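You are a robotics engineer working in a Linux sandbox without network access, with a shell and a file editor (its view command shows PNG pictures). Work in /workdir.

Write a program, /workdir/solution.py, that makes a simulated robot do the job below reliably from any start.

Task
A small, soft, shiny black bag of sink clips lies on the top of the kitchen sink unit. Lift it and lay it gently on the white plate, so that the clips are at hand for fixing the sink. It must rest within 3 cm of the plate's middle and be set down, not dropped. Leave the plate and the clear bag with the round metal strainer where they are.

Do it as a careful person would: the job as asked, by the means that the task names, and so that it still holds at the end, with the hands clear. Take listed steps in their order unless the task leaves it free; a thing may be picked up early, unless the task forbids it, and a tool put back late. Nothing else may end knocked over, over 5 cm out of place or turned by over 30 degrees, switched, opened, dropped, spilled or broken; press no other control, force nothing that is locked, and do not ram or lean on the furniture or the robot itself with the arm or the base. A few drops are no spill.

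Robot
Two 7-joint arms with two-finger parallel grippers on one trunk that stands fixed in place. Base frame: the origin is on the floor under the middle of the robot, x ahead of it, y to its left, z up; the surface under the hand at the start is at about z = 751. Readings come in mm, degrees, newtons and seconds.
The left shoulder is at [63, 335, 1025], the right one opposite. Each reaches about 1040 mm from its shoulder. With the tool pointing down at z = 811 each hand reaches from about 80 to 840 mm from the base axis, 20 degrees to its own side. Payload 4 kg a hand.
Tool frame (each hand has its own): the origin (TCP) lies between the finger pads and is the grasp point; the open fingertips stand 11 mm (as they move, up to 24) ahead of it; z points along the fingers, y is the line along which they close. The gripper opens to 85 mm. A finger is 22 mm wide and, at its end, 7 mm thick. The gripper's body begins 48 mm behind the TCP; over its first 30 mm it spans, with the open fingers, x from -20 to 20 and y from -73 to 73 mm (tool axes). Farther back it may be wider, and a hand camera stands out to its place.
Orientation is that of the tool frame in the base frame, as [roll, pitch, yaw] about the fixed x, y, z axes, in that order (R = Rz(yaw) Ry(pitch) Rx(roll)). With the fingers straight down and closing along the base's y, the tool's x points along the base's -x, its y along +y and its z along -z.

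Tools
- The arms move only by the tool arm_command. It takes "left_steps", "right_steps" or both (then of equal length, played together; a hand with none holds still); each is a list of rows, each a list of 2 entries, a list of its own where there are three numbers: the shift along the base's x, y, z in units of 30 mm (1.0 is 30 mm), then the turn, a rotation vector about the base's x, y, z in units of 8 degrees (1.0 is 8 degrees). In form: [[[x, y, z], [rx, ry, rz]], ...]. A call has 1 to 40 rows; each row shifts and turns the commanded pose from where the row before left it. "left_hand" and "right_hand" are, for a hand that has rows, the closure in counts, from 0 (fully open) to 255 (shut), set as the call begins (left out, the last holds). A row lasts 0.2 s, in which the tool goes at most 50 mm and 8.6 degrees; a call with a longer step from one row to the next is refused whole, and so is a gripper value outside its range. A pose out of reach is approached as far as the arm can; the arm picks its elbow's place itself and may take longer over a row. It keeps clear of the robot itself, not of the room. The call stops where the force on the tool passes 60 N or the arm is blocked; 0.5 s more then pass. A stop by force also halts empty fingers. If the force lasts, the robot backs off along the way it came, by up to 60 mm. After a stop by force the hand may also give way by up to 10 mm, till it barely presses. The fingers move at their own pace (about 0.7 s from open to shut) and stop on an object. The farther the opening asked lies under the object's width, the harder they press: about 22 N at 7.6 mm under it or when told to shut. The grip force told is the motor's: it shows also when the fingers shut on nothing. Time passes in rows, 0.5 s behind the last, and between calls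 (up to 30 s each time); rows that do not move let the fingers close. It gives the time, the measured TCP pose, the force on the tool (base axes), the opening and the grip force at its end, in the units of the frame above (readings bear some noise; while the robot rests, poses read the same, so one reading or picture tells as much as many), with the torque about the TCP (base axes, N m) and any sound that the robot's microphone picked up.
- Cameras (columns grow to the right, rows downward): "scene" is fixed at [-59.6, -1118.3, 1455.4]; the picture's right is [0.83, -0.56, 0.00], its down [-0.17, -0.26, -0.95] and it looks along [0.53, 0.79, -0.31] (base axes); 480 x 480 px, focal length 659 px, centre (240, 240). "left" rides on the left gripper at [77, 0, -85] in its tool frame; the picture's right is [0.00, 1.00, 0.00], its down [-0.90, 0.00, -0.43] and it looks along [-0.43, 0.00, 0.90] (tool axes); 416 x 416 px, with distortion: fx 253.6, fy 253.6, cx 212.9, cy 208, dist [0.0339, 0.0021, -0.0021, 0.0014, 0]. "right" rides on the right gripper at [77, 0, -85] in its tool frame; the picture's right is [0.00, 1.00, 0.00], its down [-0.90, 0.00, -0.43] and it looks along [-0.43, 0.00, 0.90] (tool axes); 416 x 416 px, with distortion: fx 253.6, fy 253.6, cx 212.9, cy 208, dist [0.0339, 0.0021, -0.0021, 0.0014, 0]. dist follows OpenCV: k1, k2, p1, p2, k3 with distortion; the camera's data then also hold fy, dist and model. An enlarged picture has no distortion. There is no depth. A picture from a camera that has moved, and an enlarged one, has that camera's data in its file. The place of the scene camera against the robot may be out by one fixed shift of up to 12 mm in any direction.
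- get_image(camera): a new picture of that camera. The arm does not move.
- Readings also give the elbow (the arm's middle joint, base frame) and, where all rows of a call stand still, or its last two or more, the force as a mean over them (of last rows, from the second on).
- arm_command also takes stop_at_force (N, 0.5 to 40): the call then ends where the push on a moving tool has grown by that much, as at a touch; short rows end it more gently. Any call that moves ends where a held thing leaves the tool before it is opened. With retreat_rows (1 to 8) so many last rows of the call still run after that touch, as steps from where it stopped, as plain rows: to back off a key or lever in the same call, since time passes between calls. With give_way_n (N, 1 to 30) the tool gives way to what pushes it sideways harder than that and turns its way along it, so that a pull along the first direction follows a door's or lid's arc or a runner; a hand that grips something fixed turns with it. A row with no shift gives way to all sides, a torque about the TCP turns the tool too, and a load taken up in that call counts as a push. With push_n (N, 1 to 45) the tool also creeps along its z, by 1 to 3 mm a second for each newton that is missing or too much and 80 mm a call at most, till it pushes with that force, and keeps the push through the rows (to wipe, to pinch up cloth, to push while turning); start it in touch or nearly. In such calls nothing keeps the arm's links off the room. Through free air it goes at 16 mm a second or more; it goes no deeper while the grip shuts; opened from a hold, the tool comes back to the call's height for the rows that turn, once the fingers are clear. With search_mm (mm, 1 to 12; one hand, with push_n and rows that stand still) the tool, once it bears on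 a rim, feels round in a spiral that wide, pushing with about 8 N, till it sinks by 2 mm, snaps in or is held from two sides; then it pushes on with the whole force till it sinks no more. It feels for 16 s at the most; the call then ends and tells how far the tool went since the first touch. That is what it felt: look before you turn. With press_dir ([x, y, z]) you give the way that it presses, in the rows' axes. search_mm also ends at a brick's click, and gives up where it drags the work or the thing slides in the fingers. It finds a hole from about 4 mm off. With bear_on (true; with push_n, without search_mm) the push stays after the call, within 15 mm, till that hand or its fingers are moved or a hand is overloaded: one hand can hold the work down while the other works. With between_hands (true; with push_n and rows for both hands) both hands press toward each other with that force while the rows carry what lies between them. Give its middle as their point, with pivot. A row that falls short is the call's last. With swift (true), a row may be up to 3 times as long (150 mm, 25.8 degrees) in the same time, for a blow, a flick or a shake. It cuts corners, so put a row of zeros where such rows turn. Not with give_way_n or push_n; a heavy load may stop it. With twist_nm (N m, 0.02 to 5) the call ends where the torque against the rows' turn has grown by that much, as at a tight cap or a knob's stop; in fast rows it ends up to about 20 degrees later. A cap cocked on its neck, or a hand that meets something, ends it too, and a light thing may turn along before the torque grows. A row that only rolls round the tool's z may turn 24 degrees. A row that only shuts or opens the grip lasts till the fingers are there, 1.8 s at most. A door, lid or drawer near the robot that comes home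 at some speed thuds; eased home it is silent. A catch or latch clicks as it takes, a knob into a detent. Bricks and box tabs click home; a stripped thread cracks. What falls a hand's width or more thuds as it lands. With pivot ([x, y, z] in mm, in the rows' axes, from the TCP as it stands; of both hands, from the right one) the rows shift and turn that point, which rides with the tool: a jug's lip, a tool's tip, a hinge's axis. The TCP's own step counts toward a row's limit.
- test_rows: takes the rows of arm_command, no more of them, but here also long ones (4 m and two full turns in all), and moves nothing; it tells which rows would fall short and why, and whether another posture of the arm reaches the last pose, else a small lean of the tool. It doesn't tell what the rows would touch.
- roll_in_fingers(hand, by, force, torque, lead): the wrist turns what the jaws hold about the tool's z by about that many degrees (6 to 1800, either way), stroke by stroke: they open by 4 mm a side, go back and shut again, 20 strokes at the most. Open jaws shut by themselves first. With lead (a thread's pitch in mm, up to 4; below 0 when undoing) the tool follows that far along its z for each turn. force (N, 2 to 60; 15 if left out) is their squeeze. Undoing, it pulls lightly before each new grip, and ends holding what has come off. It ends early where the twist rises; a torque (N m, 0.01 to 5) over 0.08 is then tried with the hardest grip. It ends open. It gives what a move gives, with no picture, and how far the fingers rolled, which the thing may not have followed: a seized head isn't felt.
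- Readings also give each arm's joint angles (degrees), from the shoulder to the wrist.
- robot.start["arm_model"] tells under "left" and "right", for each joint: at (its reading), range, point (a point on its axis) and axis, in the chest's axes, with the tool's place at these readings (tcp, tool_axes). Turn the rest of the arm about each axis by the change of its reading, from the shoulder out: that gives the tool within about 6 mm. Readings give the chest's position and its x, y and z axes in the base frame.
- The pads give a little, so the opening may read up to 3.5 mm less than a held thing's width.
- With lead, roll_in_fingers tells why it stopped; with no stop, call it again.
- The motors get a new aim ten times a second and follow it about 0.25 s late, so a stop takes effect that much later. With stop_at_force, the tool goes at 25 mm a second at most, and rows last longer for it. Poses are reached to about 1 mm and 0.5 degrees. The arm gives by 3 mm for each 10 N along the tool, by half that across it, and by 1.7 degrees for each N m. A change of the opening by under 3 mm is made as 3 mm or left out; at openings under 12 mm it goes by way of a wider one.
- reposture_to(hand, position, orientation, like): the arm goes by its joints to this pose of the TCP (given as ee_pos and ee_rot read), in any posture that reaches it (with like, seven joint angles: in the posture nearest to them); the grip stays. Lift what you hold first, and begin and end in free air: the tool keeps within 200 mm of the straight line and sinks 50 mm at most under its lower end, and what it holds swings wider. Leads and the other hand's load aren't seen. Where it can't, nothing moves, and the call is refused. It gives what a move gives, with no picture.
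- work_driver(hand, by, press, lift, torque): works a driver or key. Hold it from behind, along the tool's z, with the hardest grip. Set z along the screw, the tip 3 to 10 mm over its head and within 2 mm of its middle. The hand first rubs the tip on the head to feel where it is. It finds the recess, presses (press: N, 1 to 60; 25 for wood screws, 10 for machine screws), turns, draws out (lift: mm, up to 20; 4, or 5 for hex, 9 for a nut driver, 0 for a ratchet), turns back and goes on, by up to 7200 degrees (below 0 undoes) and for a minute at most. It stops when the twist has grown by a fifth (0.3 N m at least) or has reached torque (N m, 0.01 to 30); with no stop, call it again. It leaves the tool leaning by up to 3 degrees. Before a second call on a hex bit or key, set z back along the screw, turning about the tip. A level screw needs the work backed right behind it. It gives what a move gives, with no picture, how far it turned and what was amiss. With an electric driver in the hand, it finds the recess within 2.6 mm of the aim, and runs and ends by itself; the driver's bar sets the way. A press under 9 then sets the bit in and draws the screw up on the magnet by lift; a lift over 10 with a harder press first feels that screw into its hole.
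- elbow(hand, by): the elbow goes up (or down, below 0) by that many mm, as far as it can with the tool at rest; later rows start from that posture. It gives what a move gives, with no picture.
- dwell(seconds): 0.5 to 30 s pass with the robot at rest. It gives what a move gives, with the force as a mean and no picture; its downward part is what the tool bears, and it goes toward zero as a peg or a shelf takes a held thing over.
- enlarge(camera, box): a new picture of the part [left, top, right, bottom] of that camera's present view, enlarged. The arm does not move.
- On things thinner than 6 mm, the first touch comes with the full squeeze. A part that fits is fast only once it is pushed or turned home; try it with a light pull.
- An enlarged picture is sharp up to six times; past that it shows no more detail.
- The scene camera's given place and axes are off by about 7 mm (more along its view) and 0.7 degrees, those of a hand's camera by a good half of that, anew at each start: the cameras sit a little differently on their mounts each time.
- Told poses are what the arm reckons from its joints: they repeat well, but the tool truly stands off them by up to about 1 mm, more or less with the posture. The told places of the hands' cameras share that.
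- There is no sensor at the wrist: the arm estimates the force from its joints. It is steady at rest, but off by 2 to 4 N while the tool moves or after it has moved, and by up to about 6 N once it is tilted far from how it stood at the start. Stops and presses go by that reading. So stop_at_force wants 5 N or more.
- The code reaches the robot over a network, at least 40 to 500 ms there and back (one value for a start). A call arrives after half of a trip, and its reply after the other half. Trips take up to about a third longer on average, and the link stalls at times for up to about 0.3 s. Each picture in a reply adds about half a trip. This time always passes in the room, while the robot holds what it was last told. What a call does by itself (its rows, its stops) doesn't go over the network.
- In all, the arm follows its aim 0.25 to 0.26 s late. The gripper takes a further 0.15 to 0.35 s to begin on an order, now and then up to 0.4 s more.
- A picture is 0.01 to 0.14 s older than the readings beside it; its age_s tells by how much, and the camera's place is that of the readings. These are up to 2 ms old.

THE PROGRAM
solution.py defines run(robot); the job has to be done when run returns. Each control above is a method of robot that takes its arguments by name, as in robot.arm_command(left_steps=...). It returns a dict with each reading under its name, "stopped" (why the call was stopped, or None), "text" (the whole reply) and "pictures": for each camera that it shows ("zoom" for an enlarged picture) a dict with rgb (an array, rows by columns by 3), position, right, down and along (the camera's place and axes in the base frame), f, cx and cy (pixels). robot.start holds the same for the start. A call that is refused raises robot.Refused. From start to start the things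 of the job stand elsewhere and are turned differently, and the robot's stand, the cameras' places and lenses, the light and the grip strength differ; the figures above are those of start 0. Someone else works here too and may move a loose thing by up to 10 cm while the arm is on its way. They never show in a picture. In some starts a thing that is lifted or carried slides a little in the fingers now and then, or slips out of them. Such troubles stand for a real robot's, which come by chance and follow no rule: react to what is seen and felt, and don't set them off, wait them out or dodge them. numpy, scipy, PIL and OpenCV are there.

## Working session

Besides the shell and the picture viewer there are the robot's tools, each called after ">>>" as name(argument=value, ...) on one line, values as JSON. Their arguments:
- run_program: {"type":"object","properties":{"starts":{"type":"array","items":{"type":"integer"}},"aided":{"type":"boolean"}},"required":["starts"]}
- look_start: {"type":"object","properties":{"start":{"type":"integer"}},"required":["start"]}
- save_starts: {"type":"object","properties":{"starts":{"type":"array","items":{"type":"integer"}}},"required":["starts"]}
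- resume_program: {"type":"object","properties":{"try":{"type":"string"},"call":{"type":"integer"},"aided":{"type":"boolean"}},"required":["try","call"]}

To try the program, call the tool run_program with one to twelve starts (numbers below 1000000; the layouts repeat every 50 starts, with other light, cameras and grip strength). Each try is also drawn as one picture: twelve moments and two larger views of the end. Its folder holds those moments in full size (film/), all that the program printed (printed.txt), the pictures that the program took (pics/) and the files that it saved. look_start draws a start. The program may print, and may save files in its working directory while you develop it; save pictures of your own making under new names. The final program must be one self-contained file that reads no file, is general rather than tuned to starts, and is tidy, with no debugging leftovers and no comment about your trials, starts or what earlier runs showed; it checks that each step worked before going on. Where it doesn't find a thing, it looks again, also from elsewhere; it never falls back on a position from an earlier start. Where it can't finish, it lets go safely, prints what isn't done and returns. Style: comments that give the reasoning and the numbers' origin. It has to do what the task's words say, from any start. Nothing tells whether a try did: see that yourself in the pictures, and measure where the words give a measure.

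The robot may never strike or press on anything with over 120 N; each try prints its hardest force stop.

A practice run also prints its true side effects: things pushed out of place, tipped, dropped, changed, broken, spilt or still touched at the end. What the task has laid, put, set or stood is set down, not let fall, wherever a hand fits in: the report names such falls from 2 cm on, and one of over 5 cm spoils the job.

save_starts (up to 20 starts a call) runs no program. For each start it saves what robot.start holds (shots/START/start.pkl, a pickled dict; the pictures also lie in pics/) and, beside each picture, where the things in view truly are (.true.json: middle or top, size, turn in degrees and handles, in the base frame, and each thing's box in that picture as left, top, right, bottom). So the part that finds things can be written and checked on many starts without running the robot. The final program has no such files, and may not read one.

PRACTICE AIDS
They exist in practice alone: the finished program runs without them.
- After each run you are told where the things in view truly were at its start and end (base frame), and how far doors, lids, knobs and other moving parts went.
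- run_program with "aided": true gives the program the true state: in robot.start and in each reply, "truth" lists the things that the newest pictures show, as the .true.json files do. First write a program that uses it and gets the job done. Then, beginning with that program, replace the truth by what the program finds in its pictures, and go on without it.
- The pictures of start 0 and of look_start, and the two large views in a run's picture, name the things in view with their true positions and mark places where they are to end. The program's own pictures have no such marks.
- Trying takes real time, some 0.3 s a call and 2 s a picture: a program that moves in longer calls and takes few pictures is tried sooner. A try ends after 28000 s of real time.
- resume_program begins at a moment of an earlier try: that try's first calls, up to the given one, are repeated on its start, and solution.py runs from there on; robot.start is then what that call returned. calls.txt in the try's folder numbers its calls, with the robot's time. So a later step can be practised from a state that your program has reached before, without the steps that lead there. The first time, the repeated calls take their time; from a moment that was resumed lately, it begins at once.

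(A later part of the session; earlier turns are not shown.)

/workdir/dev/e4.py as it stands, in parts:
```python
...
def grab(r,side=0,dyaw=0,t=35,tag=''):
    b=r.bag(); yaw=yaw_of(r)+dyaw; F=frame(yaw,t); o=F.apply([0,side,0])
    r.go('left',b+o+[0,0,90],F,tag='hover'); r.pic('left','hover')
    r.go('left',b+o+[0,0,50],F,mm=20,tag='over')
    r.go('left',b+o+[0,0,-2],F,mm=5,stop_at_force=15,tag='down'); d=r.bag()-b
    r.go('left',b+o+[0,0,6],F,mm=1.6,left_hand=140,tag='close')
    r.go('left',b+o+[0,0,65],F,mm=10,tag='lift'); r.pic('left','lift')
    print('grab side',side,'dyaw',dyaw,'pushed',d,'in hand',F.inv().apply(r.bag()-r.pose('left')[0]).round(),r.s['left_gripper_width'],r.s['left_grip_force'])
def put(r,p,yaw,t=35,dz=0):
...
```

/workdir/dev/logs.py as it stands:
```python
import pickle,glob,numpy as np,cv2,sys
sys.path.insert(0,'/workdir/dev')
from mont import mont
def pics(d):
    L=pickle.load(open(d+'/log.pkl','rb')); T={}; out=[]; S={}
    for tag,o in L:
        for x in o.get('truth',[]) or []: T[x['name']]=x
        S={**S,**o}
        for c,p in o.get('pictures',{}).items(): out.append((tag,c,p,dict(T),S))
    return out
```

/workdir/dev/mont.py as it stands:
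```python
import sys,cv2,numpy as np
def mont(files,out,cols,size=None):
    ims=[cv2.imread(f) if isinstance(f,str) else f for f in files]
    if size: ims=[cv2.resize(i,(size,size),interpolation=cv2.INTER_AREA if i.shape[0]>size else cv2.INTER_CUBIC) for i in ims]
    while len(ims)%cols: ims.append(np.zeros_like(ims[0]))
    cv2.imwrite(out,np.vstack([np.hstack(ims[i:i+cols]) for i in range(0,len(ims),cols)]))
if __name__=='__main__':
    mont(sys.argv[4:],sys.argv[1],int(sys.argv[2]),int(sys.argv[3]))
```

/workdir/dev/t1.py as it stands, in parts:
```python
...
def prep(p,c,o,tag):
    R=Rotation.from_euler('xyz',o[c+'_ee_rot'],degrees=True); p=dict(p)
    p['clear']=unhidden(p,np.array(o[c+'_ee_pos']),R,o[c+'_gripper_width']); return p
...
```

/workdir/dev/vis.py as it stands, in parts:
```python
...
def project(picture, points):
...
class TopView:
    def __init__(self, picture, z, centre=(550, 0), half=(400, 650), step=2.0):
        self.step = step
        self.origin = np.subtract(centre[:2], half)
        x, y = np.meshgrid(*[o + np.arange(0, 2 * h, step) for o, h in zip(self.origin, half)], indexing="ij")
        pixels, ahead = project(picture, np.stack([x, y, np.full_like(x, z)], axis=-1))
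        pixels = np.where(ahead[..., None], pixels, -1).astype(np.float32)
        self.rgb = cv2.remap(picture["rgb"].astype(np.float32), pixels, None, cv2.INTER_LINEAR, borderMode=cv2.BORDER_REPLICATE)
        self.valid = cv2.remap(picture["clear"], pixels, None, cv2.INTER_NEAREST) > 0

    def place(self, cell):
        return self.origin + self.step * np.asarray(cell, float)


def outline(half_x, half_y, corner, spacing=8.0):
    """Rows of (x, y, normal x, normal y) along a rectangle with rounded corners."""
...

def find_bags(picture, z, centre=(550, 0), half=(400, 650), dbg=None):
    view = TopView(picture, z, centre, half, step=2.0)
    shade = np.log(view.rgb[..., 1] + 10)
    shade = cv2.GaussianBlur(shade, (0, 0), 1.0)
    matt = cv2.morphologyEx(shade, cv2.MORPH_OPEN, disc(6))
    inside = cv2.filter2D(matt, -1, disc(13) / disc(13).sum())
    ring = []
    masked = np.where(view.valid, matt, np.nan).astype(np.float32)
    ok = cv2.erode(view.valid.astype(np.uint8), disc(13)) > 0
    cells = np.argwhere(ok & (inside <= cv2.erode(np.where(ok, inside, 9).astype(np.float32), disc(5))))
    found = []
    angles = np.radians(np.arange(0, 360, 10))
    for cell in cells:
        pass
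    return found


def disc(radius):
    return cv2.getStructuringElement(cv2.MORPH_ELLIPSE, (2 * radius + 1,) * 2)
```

>>> run_program(starts=[55,60,102,66,109,64], aided=true)

```text
start 55: the program ran to its end; ended at 123 s after 81 calls; force stops 0; side effects: none; picture: runs/006_start55/film.png
truly, at the start (base frame, mm): sink clip pack middle [674.0, 347.0, 947.0]; side plate middle [665.0, -315.0, 927.0], turned 65.0 degrees; strainer kit bag middle [420.0, 370.0, 935.0]; bagged sink strainer middle [420.0, 370.0, 928.0], turned -90.0 degrees
truly, at the end (base frame, mm): sink clip pack middle [515.0, 128.0, 779.0]; side plate middle [665.0, -315.0, 927.0], turned 65.0 degrees; strainer kit bag middle [420.0, 370.0, 935.0]; bagged sink strainer middle [420.0, 370.0, 928.0], turned -90.0 degrees
[110.2, 19.2, 116.2, 124.5, -46.5, 23.9, 36.4] 12.0
grab side 7 dyaw 0 pushed [-2.  0. -2.] in hand [-4. -0. 11.] 40.0 11.1
  put [691.5576818  424.56753915 947.        ] -> [687. 400. 945.] -9
grab side -7 dyaw 0 pushed [ 2.  2. -1.] in hand [ 1.  3. 10.] 40.9 13.8
  put [759.43936509 342.9183489  947.        ] -> [761. 350. 944.] -2
grab side 0 dyaw 20 pushed [ 1. -2.  0.] in hand [-1.  0.  9.] 41.2 11.6
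  put [617.46723659 345.78438063 947.        ] -> [624. 345. 944.] -90
hover 76.8 | [576.8, 331.8, 1047.9] F [-1.1, -1.9, 0.2] w 85.2 0.1 el [187.0, 534.0, 1371.0] bag [624.0, 345.0, 944.0] 970.0 pl [665.0, -315.0, 927.0] stopped in row 11 (left hand): the arm was blocked (upper arm on something outside); the c 
over 78.3 | [578.8, 332.4, 1043.6] F [-1.4, 0.0, 0.1] w 85.2 0.0 el [196.9, 535.9, 1364.9] bag [624.0, 345.0, 944.0] 970.0 pl [665.0, -315.0, 927.0] stopped in row 2 (left hand): the arm was blocked (upper arm on something outside); the co 
down 80.3 | [566.2, 331.5, 1041.8] F [-0.1, 0.1, 0.3] w 85.2 0.0 el [187.0, 536.9, 1368.9] bag [624.0, 345.0, 944.0] 970.0 pl [665.0, -315.0, 927.0] stopped in row 4 (left hand): the arm was blocked (upper arm on something outside); the co 
close 83.3 | [570.8, 335.1, 1035.5] F [-0.4, 0.9, 1.0] w 38.1 0.1 el [197.0, 534.8, 1366.0] bag [624.0, 345.0, 944.0] 970.0 pl [665.0, -315.0, 927.0] stopped in row 10 (left hand): the arm was blocked (upper arm on something outside); the c 
lift 84.5 | [566.6, 335.3, 1035.7] F [-0.3, 10.4, 3.1] w 38.1 0.1 el [194.9, 536.0, 1365.9] bag [624.0, 345.0, 944.0] 970.0 pl [665.0, -315.0, 927.0] stopped in row 2 (left hand): the arm was blocked (upper arm on something outside); the co 
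grab side 10 dyaw -10 pushed [0. 0. 0.] in hand [-61. -57.  70.] 38.1 0.1
  put [668.72480497 349.58327248 947.        ] -> [616. 345. 945.] 6
grab side -10 dyaw 0 pushed [-1.  5.  0.] in hand [-7.  2. 14.] 40.0 9.1
  put [522.96704481 110.         947.        ] -> [515. 128. 779.] -1
[144.2, -13.6, 118.0, 109.8, 5.5, 29.8, 12.2]

start 60: the program ran to its end; ended at 166 s after 81 calls; force stops 0; side effects: none; picture: runs/006_start60/film.png
truly, at the start (base frame, mm): sink clip pack middle [624.0, 397.0, 947.0]; side plate middle [354.0, -221.0, 927.0], turned 8.0 degrees; strainer kit bag middle [370.0, 420.0, 935.0]; bagged sink strainer middle [370.0, 420.0, 928.0], turned -90.0 degrees
truly, at the end (base frame, mm): sink clip pack middle [559.0, 392.0, 945.0]; side plate middle [354.0, -221.0, 927.0], turned 8.0 degrees; strainer kit bag middle [370.0, 420.0, 934.0]; bagged sink strainer middle [370.0, 420.0, 928.0], turned -90.0 degrees
5.2, 970.2] F [0.8, -2.9, 3.1] w 38.8 0.9 el [247.0, 517.2, 1352.1] bag [556.0, 392.0, 944.0] 983.0 pl [354.0, -221.0, 927.0] stopped in row 21 (left hand): the arm was blocked (forearm on something outside); the com 
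lift 108.9 | [544.7, 368.2, 987.3] F [1.3, -3.2, -1.7] w 38.4 0.1 el [244.0, 519.0, 1353.9] bag [557.0, 394.0, 947.0] 981.0 pl [354.0, -221.0, 927.0] stopped in row 4 (left hand): the arm was blocked; the commanded pose is now the measured  
grab side 10 dyaw -10 pushed [0. 0. 0.] in hand [-44. -15.  18.] 38.4 0.1
  put [627.14756354 394.39215254 947.        ] -> [557. 394. 945.] -77
hover 128.4 | [559.0, 373.5, 1039.9] F [3.6, -3.4, -1.2] w 85.2 0.1 el [220.0, 482.0, 1382.8] bag [557.0, 394.0, 945.0] 978.0 pl [354.0, -221.0, 927.0] stopped in row 11 (left hand): the arm was blocked; the commanded pose is now the measured 
over 130.5 | [560.6, 372.8, 1032.8] F [3.2, -2.6, -0.2] w 85.2 0.1 el [227.0, 488.1, 1378.0] bag [557.0, 394.0, 945.0] 978.0 pl [354.0, -221.0, 927.0] stopped in row 2 (left hand): the arm was blocked; the commanded pose is now the measured  
down 132.7 | [562.7, 371.3, 1015.1] F [1.1, -2.0, -2.6] w 85.2 0.1 el [238.1, 497.9, 1368.1] bag [557.0, 394.0, 945.0] 978.0 pl [354.0, -221.0, 927.0] stopped in row 7 (left hand): the arm was blocked; the commanded pose is now the measured  
close 139.3 | [566.3, 373.5, 981.8] F [-0.1, -2.6, -1.2] w 38.0 0.1 el [257.0, 509.9, 1350.1] bag [563.0, 395.0, 945.0] 974.0 pl [354.0, -221.0, 927.0] stopped in row 29 (left hand): the arm was blocked (forearm on something outside); the com 
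lift 140.8 | [563.6, 372.0, 990.1] F [-0.1, -1.1, -2.0] w 38.0 0.0 el [256.9, 511.2, 1350.0] bag [561.0, 393.0, 946.0] 975.0 pl [354.0, -221.0, 927.0] stopped in row 3 (left hand): the arm was blocked; the commanded pose is now the measured  
grab side -10 dyaw 0 pushed [0. 0. 0.] in hand [-43.   2.  24.] 38.0 0.0
  put [623.40611237 -90.         947.        ] -> [559. 392. 945.] -54
[175.3, -54.1, 95.1, 82.3, 80.0, 65.7, -49.9]
basin 162.4 | [485.5, 128.7, 1041.9] F [1.8, -1.9, -0.7] w 85.2 0.0 el [292.1, 532.9, 1311.0] bag [559.0, 392.0, 945.0] 973.0 pl [354.0, -221.0, 927.0] stopped in row 6 (left hand): the arm was blocked (upper arm on something outside); the co 
basin 165.3 | [488.3, 134.8, 1036.0] F [0.3, -1.5, -2.6] w 85.2 0.2 el [292.1, 532.9, 1311.0] bag [559.0, 392.0, 945.0] 973.0 pl [354.0, -221.0, 927.0] stopped in row 3 (left hand): the arm was blocked (upper arm on something outside); the co

start 102: the program ran to its end; ended at 137 s after 81 calls; force stops 0; side effects: none; picture: runs/006_start102/film.png
truly, at the start (base frame, mm): sink clip pack middle [624.0, 297.0, 947.0]; side plate middle [464.0, -355.0, 927.0], turned 165.0 degrees; strainer kit bag middle [370.0, 320.0, 935.0]; bagged sink strainer middle [370.0, 320.0, 928.0], turned -90.0 degrees
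truly, at the end (base frame, mm): sink clip pack middle [565.0, 292.0, 946.0]; side plate middle [464.0, -355.0, 927.0], turned 165.0 degrees; strainer kit bag middle [370.0, 320.0, 935.0]; bagged sink strainer middle [370.0, 320.0, 928.0], turned -90.0 degrees
[541.5, 290.9, 1057.0] F [0.0, 1.6, 0.1] w 38.7 0.2 el [150.0, 448.0, 1418.8] bag [578.0, 294.0, 945.0] 972.0 pl [464.0, -355.0, 927.0] stopped in row 7 (left hand): the arm was blocked (upper arm on something outside); the co 
lift 92.0 | [534.8, 292.8, 1060.5] F [0.4, 1.0, 0.3] w 38.7 0.0 el [149.1, 449.0, 1419.0] bag [578.0, 294.0, 945.0] 972.0 pl [464.0, -355.0, 927.0] stopped in row 3 (left hand): the arm was blocked (upper arm on something outside); the co 
grab side 10 dyaw -10 pushed [0. 0. 0.] in hand [-72. -43.  90.] 38.7 0.0
  put [617.54329683 304.88111899 947.        ] -> [565. 292. 946.] -81
hover 108.5 | [559.1, 280.0, 1046.2] F [-0.1, 0.6, 0.8] w 85.1 0.0 el [187.1, 426.9, 1414.0] bag [565.0, 292.0, 946.0] 974.0 pl [464.0, -355.0, 927.0] stopped in row 11 (left hand): the arm was blocked; the commanded pose is now the measured 
over 110.0 | [559.0, 279.5, 1044.0] F [0.1, 1.6, 1.1] w 85.1 0.1 el [189.9, 428.2, 1413.0] bag [565.0, 292.0, 946.0] 974.0 pl [464.0, -355.0, 927.0] stopped in row 2 (left hand): the arm was blocked; the commanded pose is now the measured  
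down 112.5 | [562.4, 279.0, 1036.8] F [1.0, -0.3, 0.1] w 85.1 0.1 el [202.0, 428.0, 1408.9] bag [565.0, 292.0, 946.0] 974.0 pl [464.0, -355.0, 927.0] stopped in row 6 (left hand): the arm was blocked (upper arm on something outside); the co 
close 117.4 | [564.4, 278.5, 1031.3] F [-1.0, 1.7, 0.3] w 38.1 0.1 el [213.9, 429.1, 1404.1] bag [565.0, 292.0, 946.0] 974.0 pl [464.0, -355.0, 927.0] stopped in row 16 (left hand): the arm was blocked (upper arm on something outside); the c 
lift 118.5 | [564.2, 278.6, 1029.9] F [-0.6, 2.0, -0.4] w 38.1 0.1 el [217.8, 434.0, 1401.0] bag [565.0, 292.0, 946.0] 974.0 pl [464.0, -355.0, 927.0] stopped in row 2 (left hand): the arm was blocked (upper arm on something outside); the co 
grab side -10 dyaw 0 pushed [0. 0. 0.] in hand [-59.  -1.  61.] 38.1 0.1
  put [645.50506799 170.         947.        ] -> [565. 292. 946.] -67
[165.3, -21.9, 146.6, 94.2, 12.1, 32.6, 1.4]
basin 135.0 | [543.7, 105.8, 1043.0] F [0.9, 0.9, -0.2] w 85.1 0.1 el [290.0, 436.9, 1361.0] bag [565.0, 292.0, 946.0] 974.0 pl [464.0, -355.0, 927.0] stopped in row 6 (left hand): the arm was blocked (upper arm on something outside); the co 
basin 136.5 | [544.2, 114.1, 1038.8] F [1.1, 0.2, -1.2] w 85.1 0.0 el [290.2, 443.0, 1358.1] bag [565.0, 292.0, 946.0] 974.0 pl [464.0, -355.0, 927.0] stopped in row 2 (left hand): the arm was blocked (upper arm on something outside); the co

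start 66: the program ran to its end; ended at 128 s after 81 calls; force stops 1, the hardest at 60 N; side effects: none; picture: runs/006_start66/film.png
truly, at the start (base frame, mm): sink clip pack middle [624.0, 397.0, 947.0]; side plate middle [630.0, -270.0, 927.0], turned 175.0 degrees; strainer kit bag middle [370.0, 420.0, 935.0]; bagged sink strainer middle [370.0, 420.0, 928.0], turned -90.0 degrees
truly, at the end (base frame, mm): sink clip pack middle [573.0, 355.0, 946.0]; side plate middle [630.0, -270.0, 927.0], turned 175.0 degrees; strainer kit bag middle [370.0, 420.0, 935.0]; bagged sink strainer middle [370.0, 420.0, 928.0], turned -90.0 degrees
560.3, 375.0, 1041.1] F [0.9, -0.2, 0.6] w 84.8 0.1 el [227.0, 485.1, 1379.0] bag [577.0, 394.0, 947.0] 976.0 pl [630.0, -270.0, 927.0] stopped in row 11 (left hand): the arm was blocked; the commanded pose is now the measured 
over 80.3 | [561.1, 374.0, 1036.1] F [1.1, -2.1, 0.9] w 84.8 0.1 el [230.9, 488.9, 1375.0] bag [577.0, 394.0, 947.0] 976.0 pl [630.0, -270.0, 927.0] stopped in row 2 (left hand): the arm was blocked; the commanded pose is now the measured  
down 82.2 | [562.8, 373.2, 1014.4] F [1.5, -0.5, 1.1] w 84.8 0.1 el [242.0, 499.9, 1364.9] bag [577.0, 394.0, 947.0] 976.0 pl [630.0, -270.0, 927.0] stopped in row 7 (left hand): the arm was blocked; the commanded pose is now the measured  
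close 84.3 | [562.7, 372.2, 1006.9] F [0.8, -1.6, -1.0] w 38.7 0.0 el [245.1, 504.0, 1360.9] bag [577.0, 394.0, 947.0] 976.0 pl [630.0, -270.0, 927.0] stopped in row 8 (left hand): the arm was blocked (forearm on something outside); the comm 
lift 85.2 | [561.9, 371.2, 1007.8] F [1.3, -1.1, 0.2] w 38.7 0.0 el [247.0, 505.0, 1359.0] bag [577.0, 394.0, 947.0] 976.0 pl [630.0, -270.0, 927.0] stopped in row 2 (left hand): the arm was blocked; the commanded pose is now the measured  
grab side 10 dyaw -10 pushed [0. 0. 0.] in hand [-53. -16.  37.] 38.7 0.0
  put [623.71408423 405.02089956 947.        ] -> [571. 394. 947.] -2
grab side -10 dyaw 0 pushed [ 1. 10. -1.] in hand [-3.  0.  9.] 41.3 11.4
carry 111.1 | [573.3, 335.0, 1013.5] F [0.1, 0.2, 1.3] w 41.3 10.9 el [155.9, 549.0, 1371.0] bag [576.0, 334.0, 1005.0] 1041.0 pl [630.0, -270.0, 927.0] stopped in row 5 (left hand): the arm was blocked (upper arm on something outside); the co 
open 112.9 | [573.7, 335.8, 1020.5] F [1.2, -0.5, 1.4] w 85.1 0.1 el [150.8, 541.0, 1378.0] bag [573.0, 354.0, 946.0] 980.0 pl [630.0, -270.0, 927.0] stopped in row 2 (left hand): the arm was blocked (upper arm on something outside); the co 
  put [582.46921238 -90.         947.        ] -> [573. 355. 946.] 14
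[175.3, -54.8, 90.4, 83.3, 77.0, 65.6, -40.6]
basin 126.4 | [499.5, 170.2, 1051.5] F [0.0, -1.5, 3.0] w 85.1 0.1 el [274.2, 544.0, 1317.0] bag [573.0, 355.0, 946.0] 981.0 pl [630.0, -270.0, 927.0] stopped in row 7 (left hand): the arm was blocked (upper arm on something outside); the co 
basin 127.8 | [500.7, 175.3, 1048.3] F [1.4, 3.5, 4.4] w 85.1 0.0 el [259.9, 539.0, 1330.1] bag [573.0, 355.0, 946.0] 981.0 pl [630.0, -270.0, 927.0] stopped in row 2 (left hand): the arm was blocked (upper arm on something outside); the co

start 109: the program ran to its end; ended at 141 s after 81 calls; force stops 0; side effects: none; picture: runs/006_start109/film.png
truly, at the start (base frame, mm): sink clip pack middle [724.0, 347.0, 947.0]; side plate middle [493.0, -303.0, 927.0], turned -155.0 degrees; strainer kit bag middle [470.0, 370.0, 935.0]; bagged sink strainer middle [470.0, 370.0, 928.0], turned -90.0 degrees
truly, at the end (base frame, mm): sink clip pack middle [531.0, -110.0, 778.0]; side plate middle [493.0, -303.0, 927.0], turned -155.0 degrees
 el [360.9, 313.1, 1318.8] bag [752.0, 405.0, 945.0] 971.0 pl [493.0, -303.0, 927.0] stopped in row 8 (left hand): the arm was blocked; the commanded pose is now the measured  
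over 41.3 | [753.8, 383.5, 1031.2] F [-2.3, -0.1, 0.3] w 85.2 0.1 el [365.0, 315.0, 1315.1] bag [752.0, 405.0, 945.0] 971.0 pl [493.0, -303.0, 927.0] stopped in row 3 (left hand): the arm was blocked (forearm on something outside); the comm 
down 43.7 | [756.5, 382.6, 1005.7] F [-0.9, -1.2, -0.2] w 85.2 0.0 el [369.9, 315.8, 1309.1] bag [752.0, 405.0, 945.0] 971.0 pl [493.0, -303.0, 927.0] stopped in row 9 (left hand): the arm was blocked (forearm on something outside); the comm 
close 48.0 | [760.1, 377.5, 991.8] F [-1.8, -0.4, -0.2] w 38.0 0.0 el [375.0, 320.0, 1303.1] bag [755.0, 409.0, 946.0] 973.0 pl [493.0, -303.0, 927.0] stopped in row 19 (left hand): the arm was blocked (forearm on something outside); the com 
lift 49.4 | [758.0, 376.1, 993.1] F [-2.1, -0.6, -1.2] w 38.0 0.1 el [375.1, 321.1, 1302.9] bag [756.0, 407.0, 946.0] 973.0 pl [493.0, -303.0, 927.0] stopped in row 3 (left hand): the arm was blocked; the commanded pose is now the measured  
grab side -7 dyaw 0 pushed [0. 0. 0.] in hand [-45. -22.  26.] 38.0 0.1
  put [814.35750926 348.5501026  947.        ] -> [757. 407. 946.] -24
grab side 0 dyaw 20 pushed [-1.  1. -1.] in hand [-1.  1.  9.] 40.0 13.5
  put [661.66836319 327.84664583 947.        ] -> [664. 331. 946.] -91
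hover 88.1 | [653.3, 323.4, 1035.7] F [-1.6, -1.0, 0.8] w 85.2 0.0 el [388.0, 337.1, 1288.0] bag [664.0, 331.0, 946.0] 979.0 pl [493.0, -303.0, 927.0] stopped in row 12 (left hand): the arm was blocked (forearm on something outside); the com 
over 89.8 | [653.8, 321.1, 1011.2] F [-1.8, 0.0, 0.3] w 85.2 0.1 el [388.0, 340.9, 1288.2] bag [664.0, 331.0, 946.0] 979.0 pl [493.0, -303.0, 927.0] stopped in row 3 (left hand): the arm was blocked; the commanded pose is now the measured  
lift 96.8 | [654.4, 322.4, 962.3] F [-2.0, -1.2, 4.5] w 39.6 12.0 el [396.0, 335.0, 1278.1] bag [657.0, 327.0, 951.0] 988.0 pl [493.0, -303.0, 927.0] stopped in row 2 (left hand): the arm was blocked; the commanded pose is now the measured  
grab side 10 dyaw -10 pushed [-1.  1. -1.] in hand [-11.  -3.   7.] 39.6 12.0
  put [723.00781317 344.94089822 947.        ] -> [717. 343. 946.] 5
grab side -10 dyaw 0 pushed [ 4. 12. -3.] in hand [ 3.  2. 14.] 39.2 12.9
  put [ 513.76574464 -140.          947.        ] -> [ 531. -110.  778.] -5
[94.2, 47.5, 81.9, 81.8, -51.0, 55.0, 6.8]

start 64: the program ran to its end; ended at 125 s after 81 calls; force stops 0; side effects: none; picture: runs/006_start64/film.png
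truly, at the start (base frame, mm): sink clip pack middle [624.0, 297.0, 947.0]; side plate middle [579.0, -328.0, 927.0], turned 162.0 degrees; strainer kit bag middle [370.0, 320.0, 935.0]; bagged sink strainer middle [370.0, 320.0, 928.0], turned -90.0 degrees
truly, at the end (base frame, mm): sink clip pack middle [578.0, 297.0, 944.0]; side plate middle [579.0, -328.0, 927.0], turned 162.0 degrees; strainer kit bag middle [370.0, 320.0, 935.0]; bagged sink strainer middle [370.0, 320.0, 928.0], turned -90.0 degrees
36.4] F [0.0, 0.3, -0.9] w 38.8 0.1 el [141.1, 466.0, 1415.0] bag [581.0, 293.0, 945.0] 970.0 pl [579.0, -328.0, 927.0] stopped in row 2 (left hand): the arm was blocked (upper arm on something outside); the co 
grab side 10 dyaw -10 pushed [0. 0. 0.] in hand [-40. -45.  84.] 38.8 0.1
  put [627.63634105 295.1825985  947.        ] -> [578. 297. 944.] -72
hover 99.0 | [571.3, 287.9, 1043.9] F [-1.2, -0.3, -0.1] w 85.2 0.1 el [189.1, 427.0, 1414.0] bag [578.0, 297.0, 944.0] 972.0 pl [579.0, -328.0, 927.0] stopped in row 10 (left hand): the arm was blocked; the commanded pose is now the measured 
over 100.0 | [571.9, 286.9, 1042.0] F [0.6, -2.1, -1.6] w 85.2 0.0 el [191.9, 429.2, 1412.1] bag [578.0, 297.0, 944.0] 972.0 pl [579.0, -328.0, 927.0] stopped in row 2 (left hand): the arm was blocked; the commanded pose is now the measured  
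down 102.5 | [574.9, 287.0, 1034.2] F [-0.9, -1.2, -0.3] w 85.2 0.0 el [202.9, 427.1, 1409.1] bag [578.0, 297.0, 944.0] 972.0 pl [579.0, -328.0, 927.0] stopped in row 6 (left hand): the arm was blocked (upper arm on something outside); the co 
close 105.9 | [577.2, 284.8, 1034.8] F [-0.7, -0.4, -1.5] w 38.5 0.1 el [205.1, 427.3, 1408.0] bag [578.0, 297.0, 944.0] 972.0 pl [579.0, -328.0, 927.0] stopped in row 11 (left hand): the arm was blocked (upper arm on something outside); the c 
lift 107.8 | [581.3, 285.8, 1037.4] F [0.3, -0.1, 0.2] w 38.5 0.0 el [220.9, 426.0, 1402.1] bag [578.0, 297.0, 944.0] 972.0 pl [579.0, -328.0, 927.0] stopped in row 4 (left hand): the arm was blocked (upper arm on something outside); the co 
grab side -10 dyaw 0 pushed [0. 0. 0.] in hand [-63.   1.  70.] 38.5 0.0
  put [ 587.16410168 -190.          947.        ] -> [578. 297. 944.] -51
[175.4, -51.5, 93.6, 83.1, 75.3, 65.0, -42.5]
basin 117.7 | [493.4, 30.0, 1059.1] F [0.6, -0.7, -0.9] w 85.2 0.2 el [325.1, 447.9, 1330.0] bag [578.0, 297.0, 944.0] 972.0 pl [579.0, -328.0, 927.0] stopped in row 6 (left hand): the arm was blocked (upper arm on something outside); the co 
basin 122.7 | [541.7, 101.1, 1043.3] F [0.2, -0.8, -0.9] w 85.2 0.1 el [287.9, 435.9, 1361.7] bag [578.0, 297.0, 944.0] 972.0 pl [579.0, -328.0, 927.0] stopped in row 6 (left hand): the arm was blocked (upper arm on something outside); the co 
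basin 124.5 | [542.5, 110.0, 1038.6] F [-1.1, -0.2, -1.0] w 85.2 0.1 el [268.0, 432.1, 1376.0] bag [578.0, 297.0, 944.0] 972.0 pl [579.0, -328.0, 927.0] stopped in row 2 (left hand): the arm was blocked (upper arm on something outside); the co
```

```bash
cd /workdir; python3 - <<'E'
import sys; sys.path.insert(0,'dev')
from logs import *
ims=[]
for n in (55,109):
    for tag,c,p,T,o in pics(f'runs/006_start{n}'):
        if tag in ('survey','basin') or (tag=='up' and len(ims)%12<3): ims.append(p['rgb'][...,::-1])
mont(ims,'dev/m1.png',6,300)
E
```

```text
(no output)
```

View /workdir/dev/m1.png

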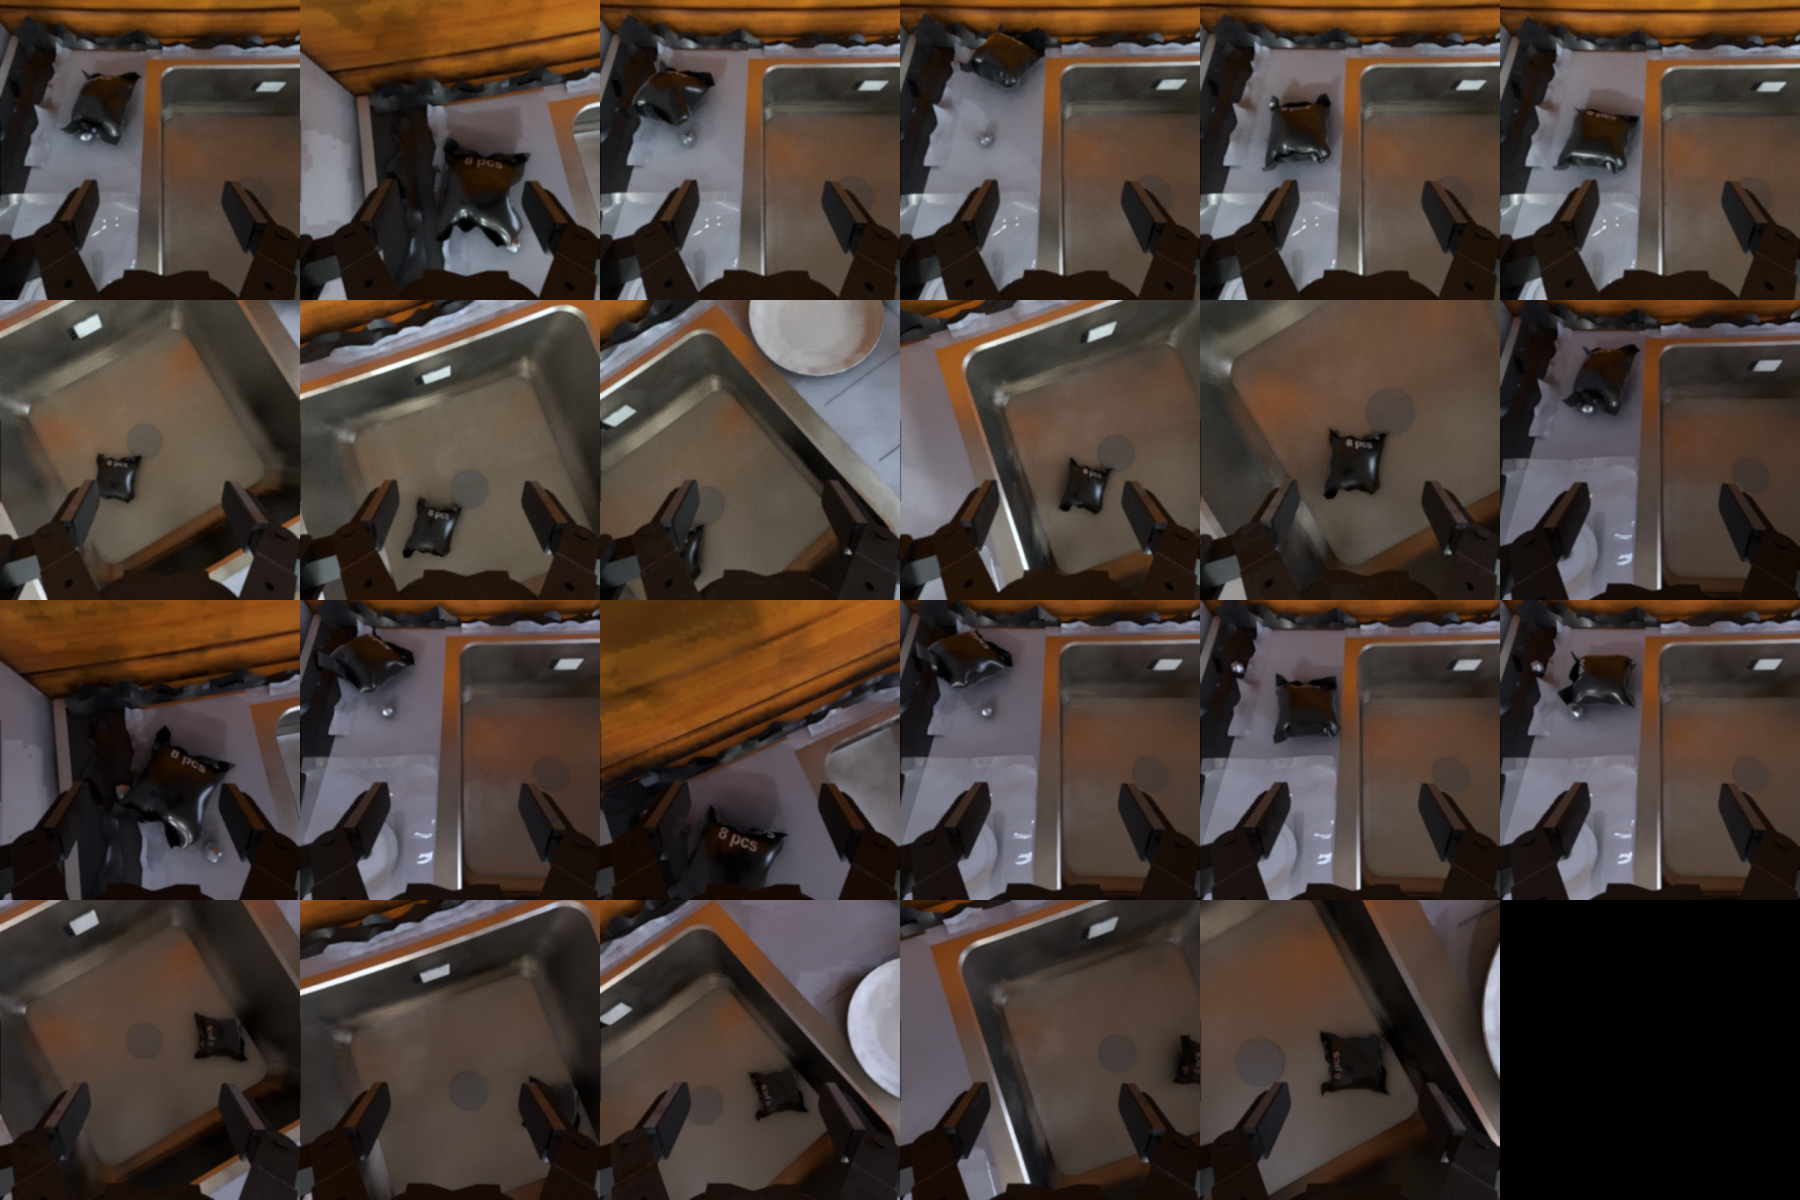

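```bash
cd /workdir; python3 - <<'E'
s=open('dev/vis.py').read()
a=s.index('def find_bags');b=s.index('def disc')
s=s[:a]+'''def fit_bag(view, allowed):
    shade = cv2.GaussianBlur(np.log(view.rgb[..., 1] + 10), (0, 0), 1.0)
    shade = cv2.morphologyEx(shade, cv2.MORPH_OPEN, disc(round(8 / view.step)))
    valid = view.valid.astype(np.float32)
    core = disc(round(28 / view.step)).astype(np.float32)
    inside = cv2.filter2D(shade, -1, core / core.sum())
    ring = outline(68, 68, 68, spacing=14) [:, :2] / view.step
    votes = sum(np.clip((shifted(shade, cell) - inside) / 0.4, 0, 1) * shifted(valid, cell) for cell in ring)
    seen = sum(shifted(valid, cell) for cell in ring)
    whole = cv2.erode(valid, disc(round(22 / view.step)), borderValue=0) > 0
    score = np.where(whole & allowed, (votes - 0.5 * seen) / len(ring), -1)
    best = np.unravel_index(np.argmax(score), score.shape)
    if score[best] <= 0:
        return None
    cells = np.round(best + ring).astype(int).clip(0, np.array(shade.shape) - 1).T
    around = np.percentile(shade[tuple(cells)][view.valid[tuple(cells)]], 60)
    dark = np.clip(0.5 + 2 * ((around + inside[best]) / 2 - shade) / (around - inside[best]), 0, 1)
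    reach = round(100 / view.step)
    window = cv2.getRectSubPix(np.where(view.valid, dark, 0.3).astype(np.float32), (2 * reach + 1,) * 2, (float(best[1]), float(best[0])))
    half = round(76 / view.step)
    x, y = np.mgrid[-half:half + 1, -half:half + 1] * view.step
    fits = []
    for yaw in range(-90, 90, 5):
        c, s = np.cos(np.radians(yaw)), np.sin(np.radians(yaw))
        out = np.maximum(abs(c * x + s * y) - 46, abs(c * y - s * x) - 39)
        body, band = np.clip(0.5 - out / 8, 0, 1), np.clip(1 - abs(out - 10) / 12, 0, 1)
        match = cv2.matchTemplate(window, (body / body.sum() - band / band.sum()).astype(np.float32), cv2.TM_CCORR)
        cell = np.unravel_index(np.argmax(match), match.shape)
        fits.append((match[cell], yaw, np.add(best, cell) - (reach - half)))
    fit, yaw, cell = max(fits, key=lambda f: f[0])
    return view.place(cell), yaw, score[best], fit, around - inside[best], np.exp(inside[best]) - 10


def shifted(image, cell):
    return cv2.warpAffine(image, np.float32([[1, 0, -cell[1]], [0, 1, -cell[0]]]), image.shape[::-1])


'''+s[b:]
s=s.replace('        pixels, ahead = project(picture, np.stack([x, y','        self.x, self.y = x, y\n        pixels, ahead = project(picture, np.stack([x, y')
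open('dev/vis.py','w').write(s)
E
cat > dev/t3.py <<'E'
from t1 import *
def tyaw(T):
    c=np.array(T['corners'])[:,:2]; c=c-c.mean(0); w,v=np.linalg.eigh(c.T@c); return np.degrees(np.arctan2(v[1,1],v[0,1]))
res={}; bad=[]
for d in sorted(glob.glob('runs/00[456]_*')):
    P=pics(d); B=np.array(P[0][3]['sink clip pack']['centre'][:2])-[674,297]+[561,-18]
    for tag,c,p,T,o in P:
        if c!='left' or o['left_gripper_width']<80 or tag not in('survey','hover','up','basin'): continue
        p=prep(p,c,o,tag); b=np.array(T['sink clip pack']['centre']); out=[]
        uv,ok=project(p,b); vis=ok and 30<uv[0]<386 and 30<uv[1]<386 and cv2.erode(p['clear'],disc(20))[int(uv[1]),int(uv[0])]
        for z in (947,780):
            v=TopView(p,z,B,(380,560)); x,y=v.x-B[0],v.y-B[1]; m=np.maximum(abs(x),abs(y))
            al=(m<200) if z<900 else (m>205)&(x>-300)&(x<255)&(y<440)&(y>-510)
            r=fit_bag(v,al)
            if r: out.append((r,z))
        for r,z in out:
            e=r[0]-b[:2]; good=np.linalg.norm(e)<30 and abs(z-b[2])<50
            res.setdefault((d[5:8],tag,'T' if good else 'F'),[]).append([np.linalg.norm(e),*r[2:],r[1]])
            if (good and (r[3]<.45 or np.linalg.norm(e)>10)) or (not good and r[3]>.4):
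                im=p['rgb'][...,::-1].copy(); u,_=project(p,np.r_[r[0],z]); cv2.circle(im,tuple(u.astype(int)),5,(0,255,0) if good else (0,0,255),-1); cv2.putText(im,'%d e%.0f s%.2f f%.2f c%.2f'%(z,np.linalg.norm(e),*r[2:5]),(5,25),0,.7,(255,255,255),2); bad.append(im)
        if vis and not any(np.linalg.norm(r[0]-b[:2])<30 for r,z in out): print('missed',d,tag); bad.append(p['rgb'][...,::-1].copy())
np.set_printoptions(suppress=True,precision=2,linewidth=200)
for k,v in sorted(res.items()): v=np.array(v); print(k,len(v),'min',v.min(0),'max',v.max(0))
print(len(bad)); mont(bad[::max(1,len(bad)//24)][:24],'dev/m1.png',6,300)
E
time python3 dev/t3.py
```

```text
missed runs/004_start18 up
missed runs/004_start7 survey
missed runs/004_start9 survey
missed runs/004_start9 up
missed runs/005_start19 survey
missed runs/005_start50018 survey
missed runs/005_start53 survey
missed runs/006_start102 up
missed runs/006_start102 survey
missed runs/006_start102 hover
missed runs/006_start102 survey
missed runs/006_start102 hover
missed runs/006_start109 up
missed runs/006_start109 survey
missed runs/006_start109 survey
missed runs/006_start109 hover
missed runs/006_start55 up
missed runs/006_start55 survey
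missed runs/006_start55 hover
missed runs/006_start55 up
missed runs/006_start55 survey
missed runs/006_start55 hover
missed runs/006_start55 up
missed runs/006_start60 up
missed runs/006_start60 hover
missed runs/006_start60 up
missed runs/006_start60 survey
missed runs/006_start60 hover
missed runs/006_start60 hover
missed runs/006_start64 up
missed runs/006_start64 survey
missed runs/006_start64 hover
('004', 'hover', 'F') 9 min [105.12   0.05   0.22   0.33  29.04 -85.  ] max [112.33   0.24   0.32   0.55  58.7   70.  ]
('004', 'hover', 'T') 12 min [  1.41   0.44   0.76   1.05  12.26 -15.  ] max [  5.83   0.49   0.85   1.16  24.64 -10.  ]
('004', 'survey', 'F') 10 min [121.43   0.01   0.09   0.23  10.56 -90.  ] max [432.95   0.44   0.66   1.21  67.75  85.  ]
('004', 'survey', 'T') 10 min [  3.16   0.42   0.69   0.96  14.13 -15.  ] max [13.34  0.5   0.75  1.1  25.51  0.  ]
('004', 'up', 'F') 13 min [ 87.09   0.08   0.15   0.32  23.14 -65.  ] max [289.28   0.46   0.6    1.14  95.25  65.  ]
('004', 'up', 'T') 10 min [  1.     0.46   0.73   1.33   8.44 -75.  ] max [ 10.2    0.5    0.8    1.55  23.5  -50.  ]
('005', 'hover', 'F') 10 min [100.85   0.01   0.14   0.27  20.72 -85.  ] max [291.11   0.31   0.47   0.76  57.01  70.  ]
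('005', 'hover', 'T') 12 min [  1.41   0.44   0.79   1.03   4.34 -15.  ] max [  7.62   0.5    0.85   1.72  22.93 -10.  ]
('005', 'survey', 'F') 12 min [131.1    0.05   0.14   0.24  10.02 -40.  ] max [404.85   0.46   0.62   1.34  68.86  85.  ]
('005', 'survey', 'T') 9 min [  1.41   0.45   0.71   0.99   6.52 -15.  ] max [ 16.55   0.5    0.78   1.55  22.35 -10.  ]
('005', 'up', 'F') 10 min [ 89.36   0.08   0.21   0.4   17.55 -90.  ] max [284.41   0.41   0.61   1.19  78.83  10.  ]
('005', 'up', 'T') 12 min [  4.47   0.33   0.54   1.14   3.51 -70.  ] max [ 12.04   0.5    0.81   2.15  22.03 -20.  ]
('006', 'basin', 'F') 40 min [ 30.53   0.01   0.12   0.23  15.14 -90.  ] max [533.39   0.38   0.59   0.92  69.84  85.  ]
('006', 'basin', 'T') 8 min [  2.     0.17   0.33   0.7   13.99 -35.  ] max [29.73  0.48  0.82  1.11 31.01 60.  ]
('006', 'hover', 'F') 25 min [ 32.25   0.03   0.13   0.27   8.16 -90.  ] max [486.89   0.5    0.66   1.54  87.85  85.  ]
('006', 'hover', 'T') 21 min [  2.     0.35   0.54   1.02   7.93 -90.  ] max [20.81  0.46  0.8   1.69 24.23 85.  ]
('006', 'survey', 'F') 30 min [ 35.38   0.     0.14   0.23   7.51 -90.  ] max [480.3    0.5    0.66   1.23  54.16  85.  ]
('006', 'survey', 'T') 22 min [  2.24   0.35   0.53   0.9   11.42 -90.  ] max [17.    0.5   0.83  1.58 26.46 80.  ]
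('006', 'up', 'F') 27 min [ 41.23   0.03   0.12   0.24   7.11 -90.  ] max [564.13   0.5    0.65   1.47  94.29  85.  ]
('006', 'up', 'T') 16 min [  1.     0.3    0.52   0.87   7.45 -90.  ] max [27.2   0.5   0.83  1.7  25.09 85.  ]
155
real	0m46.225s
user	0m48.671s
sys	0m9.002s
```

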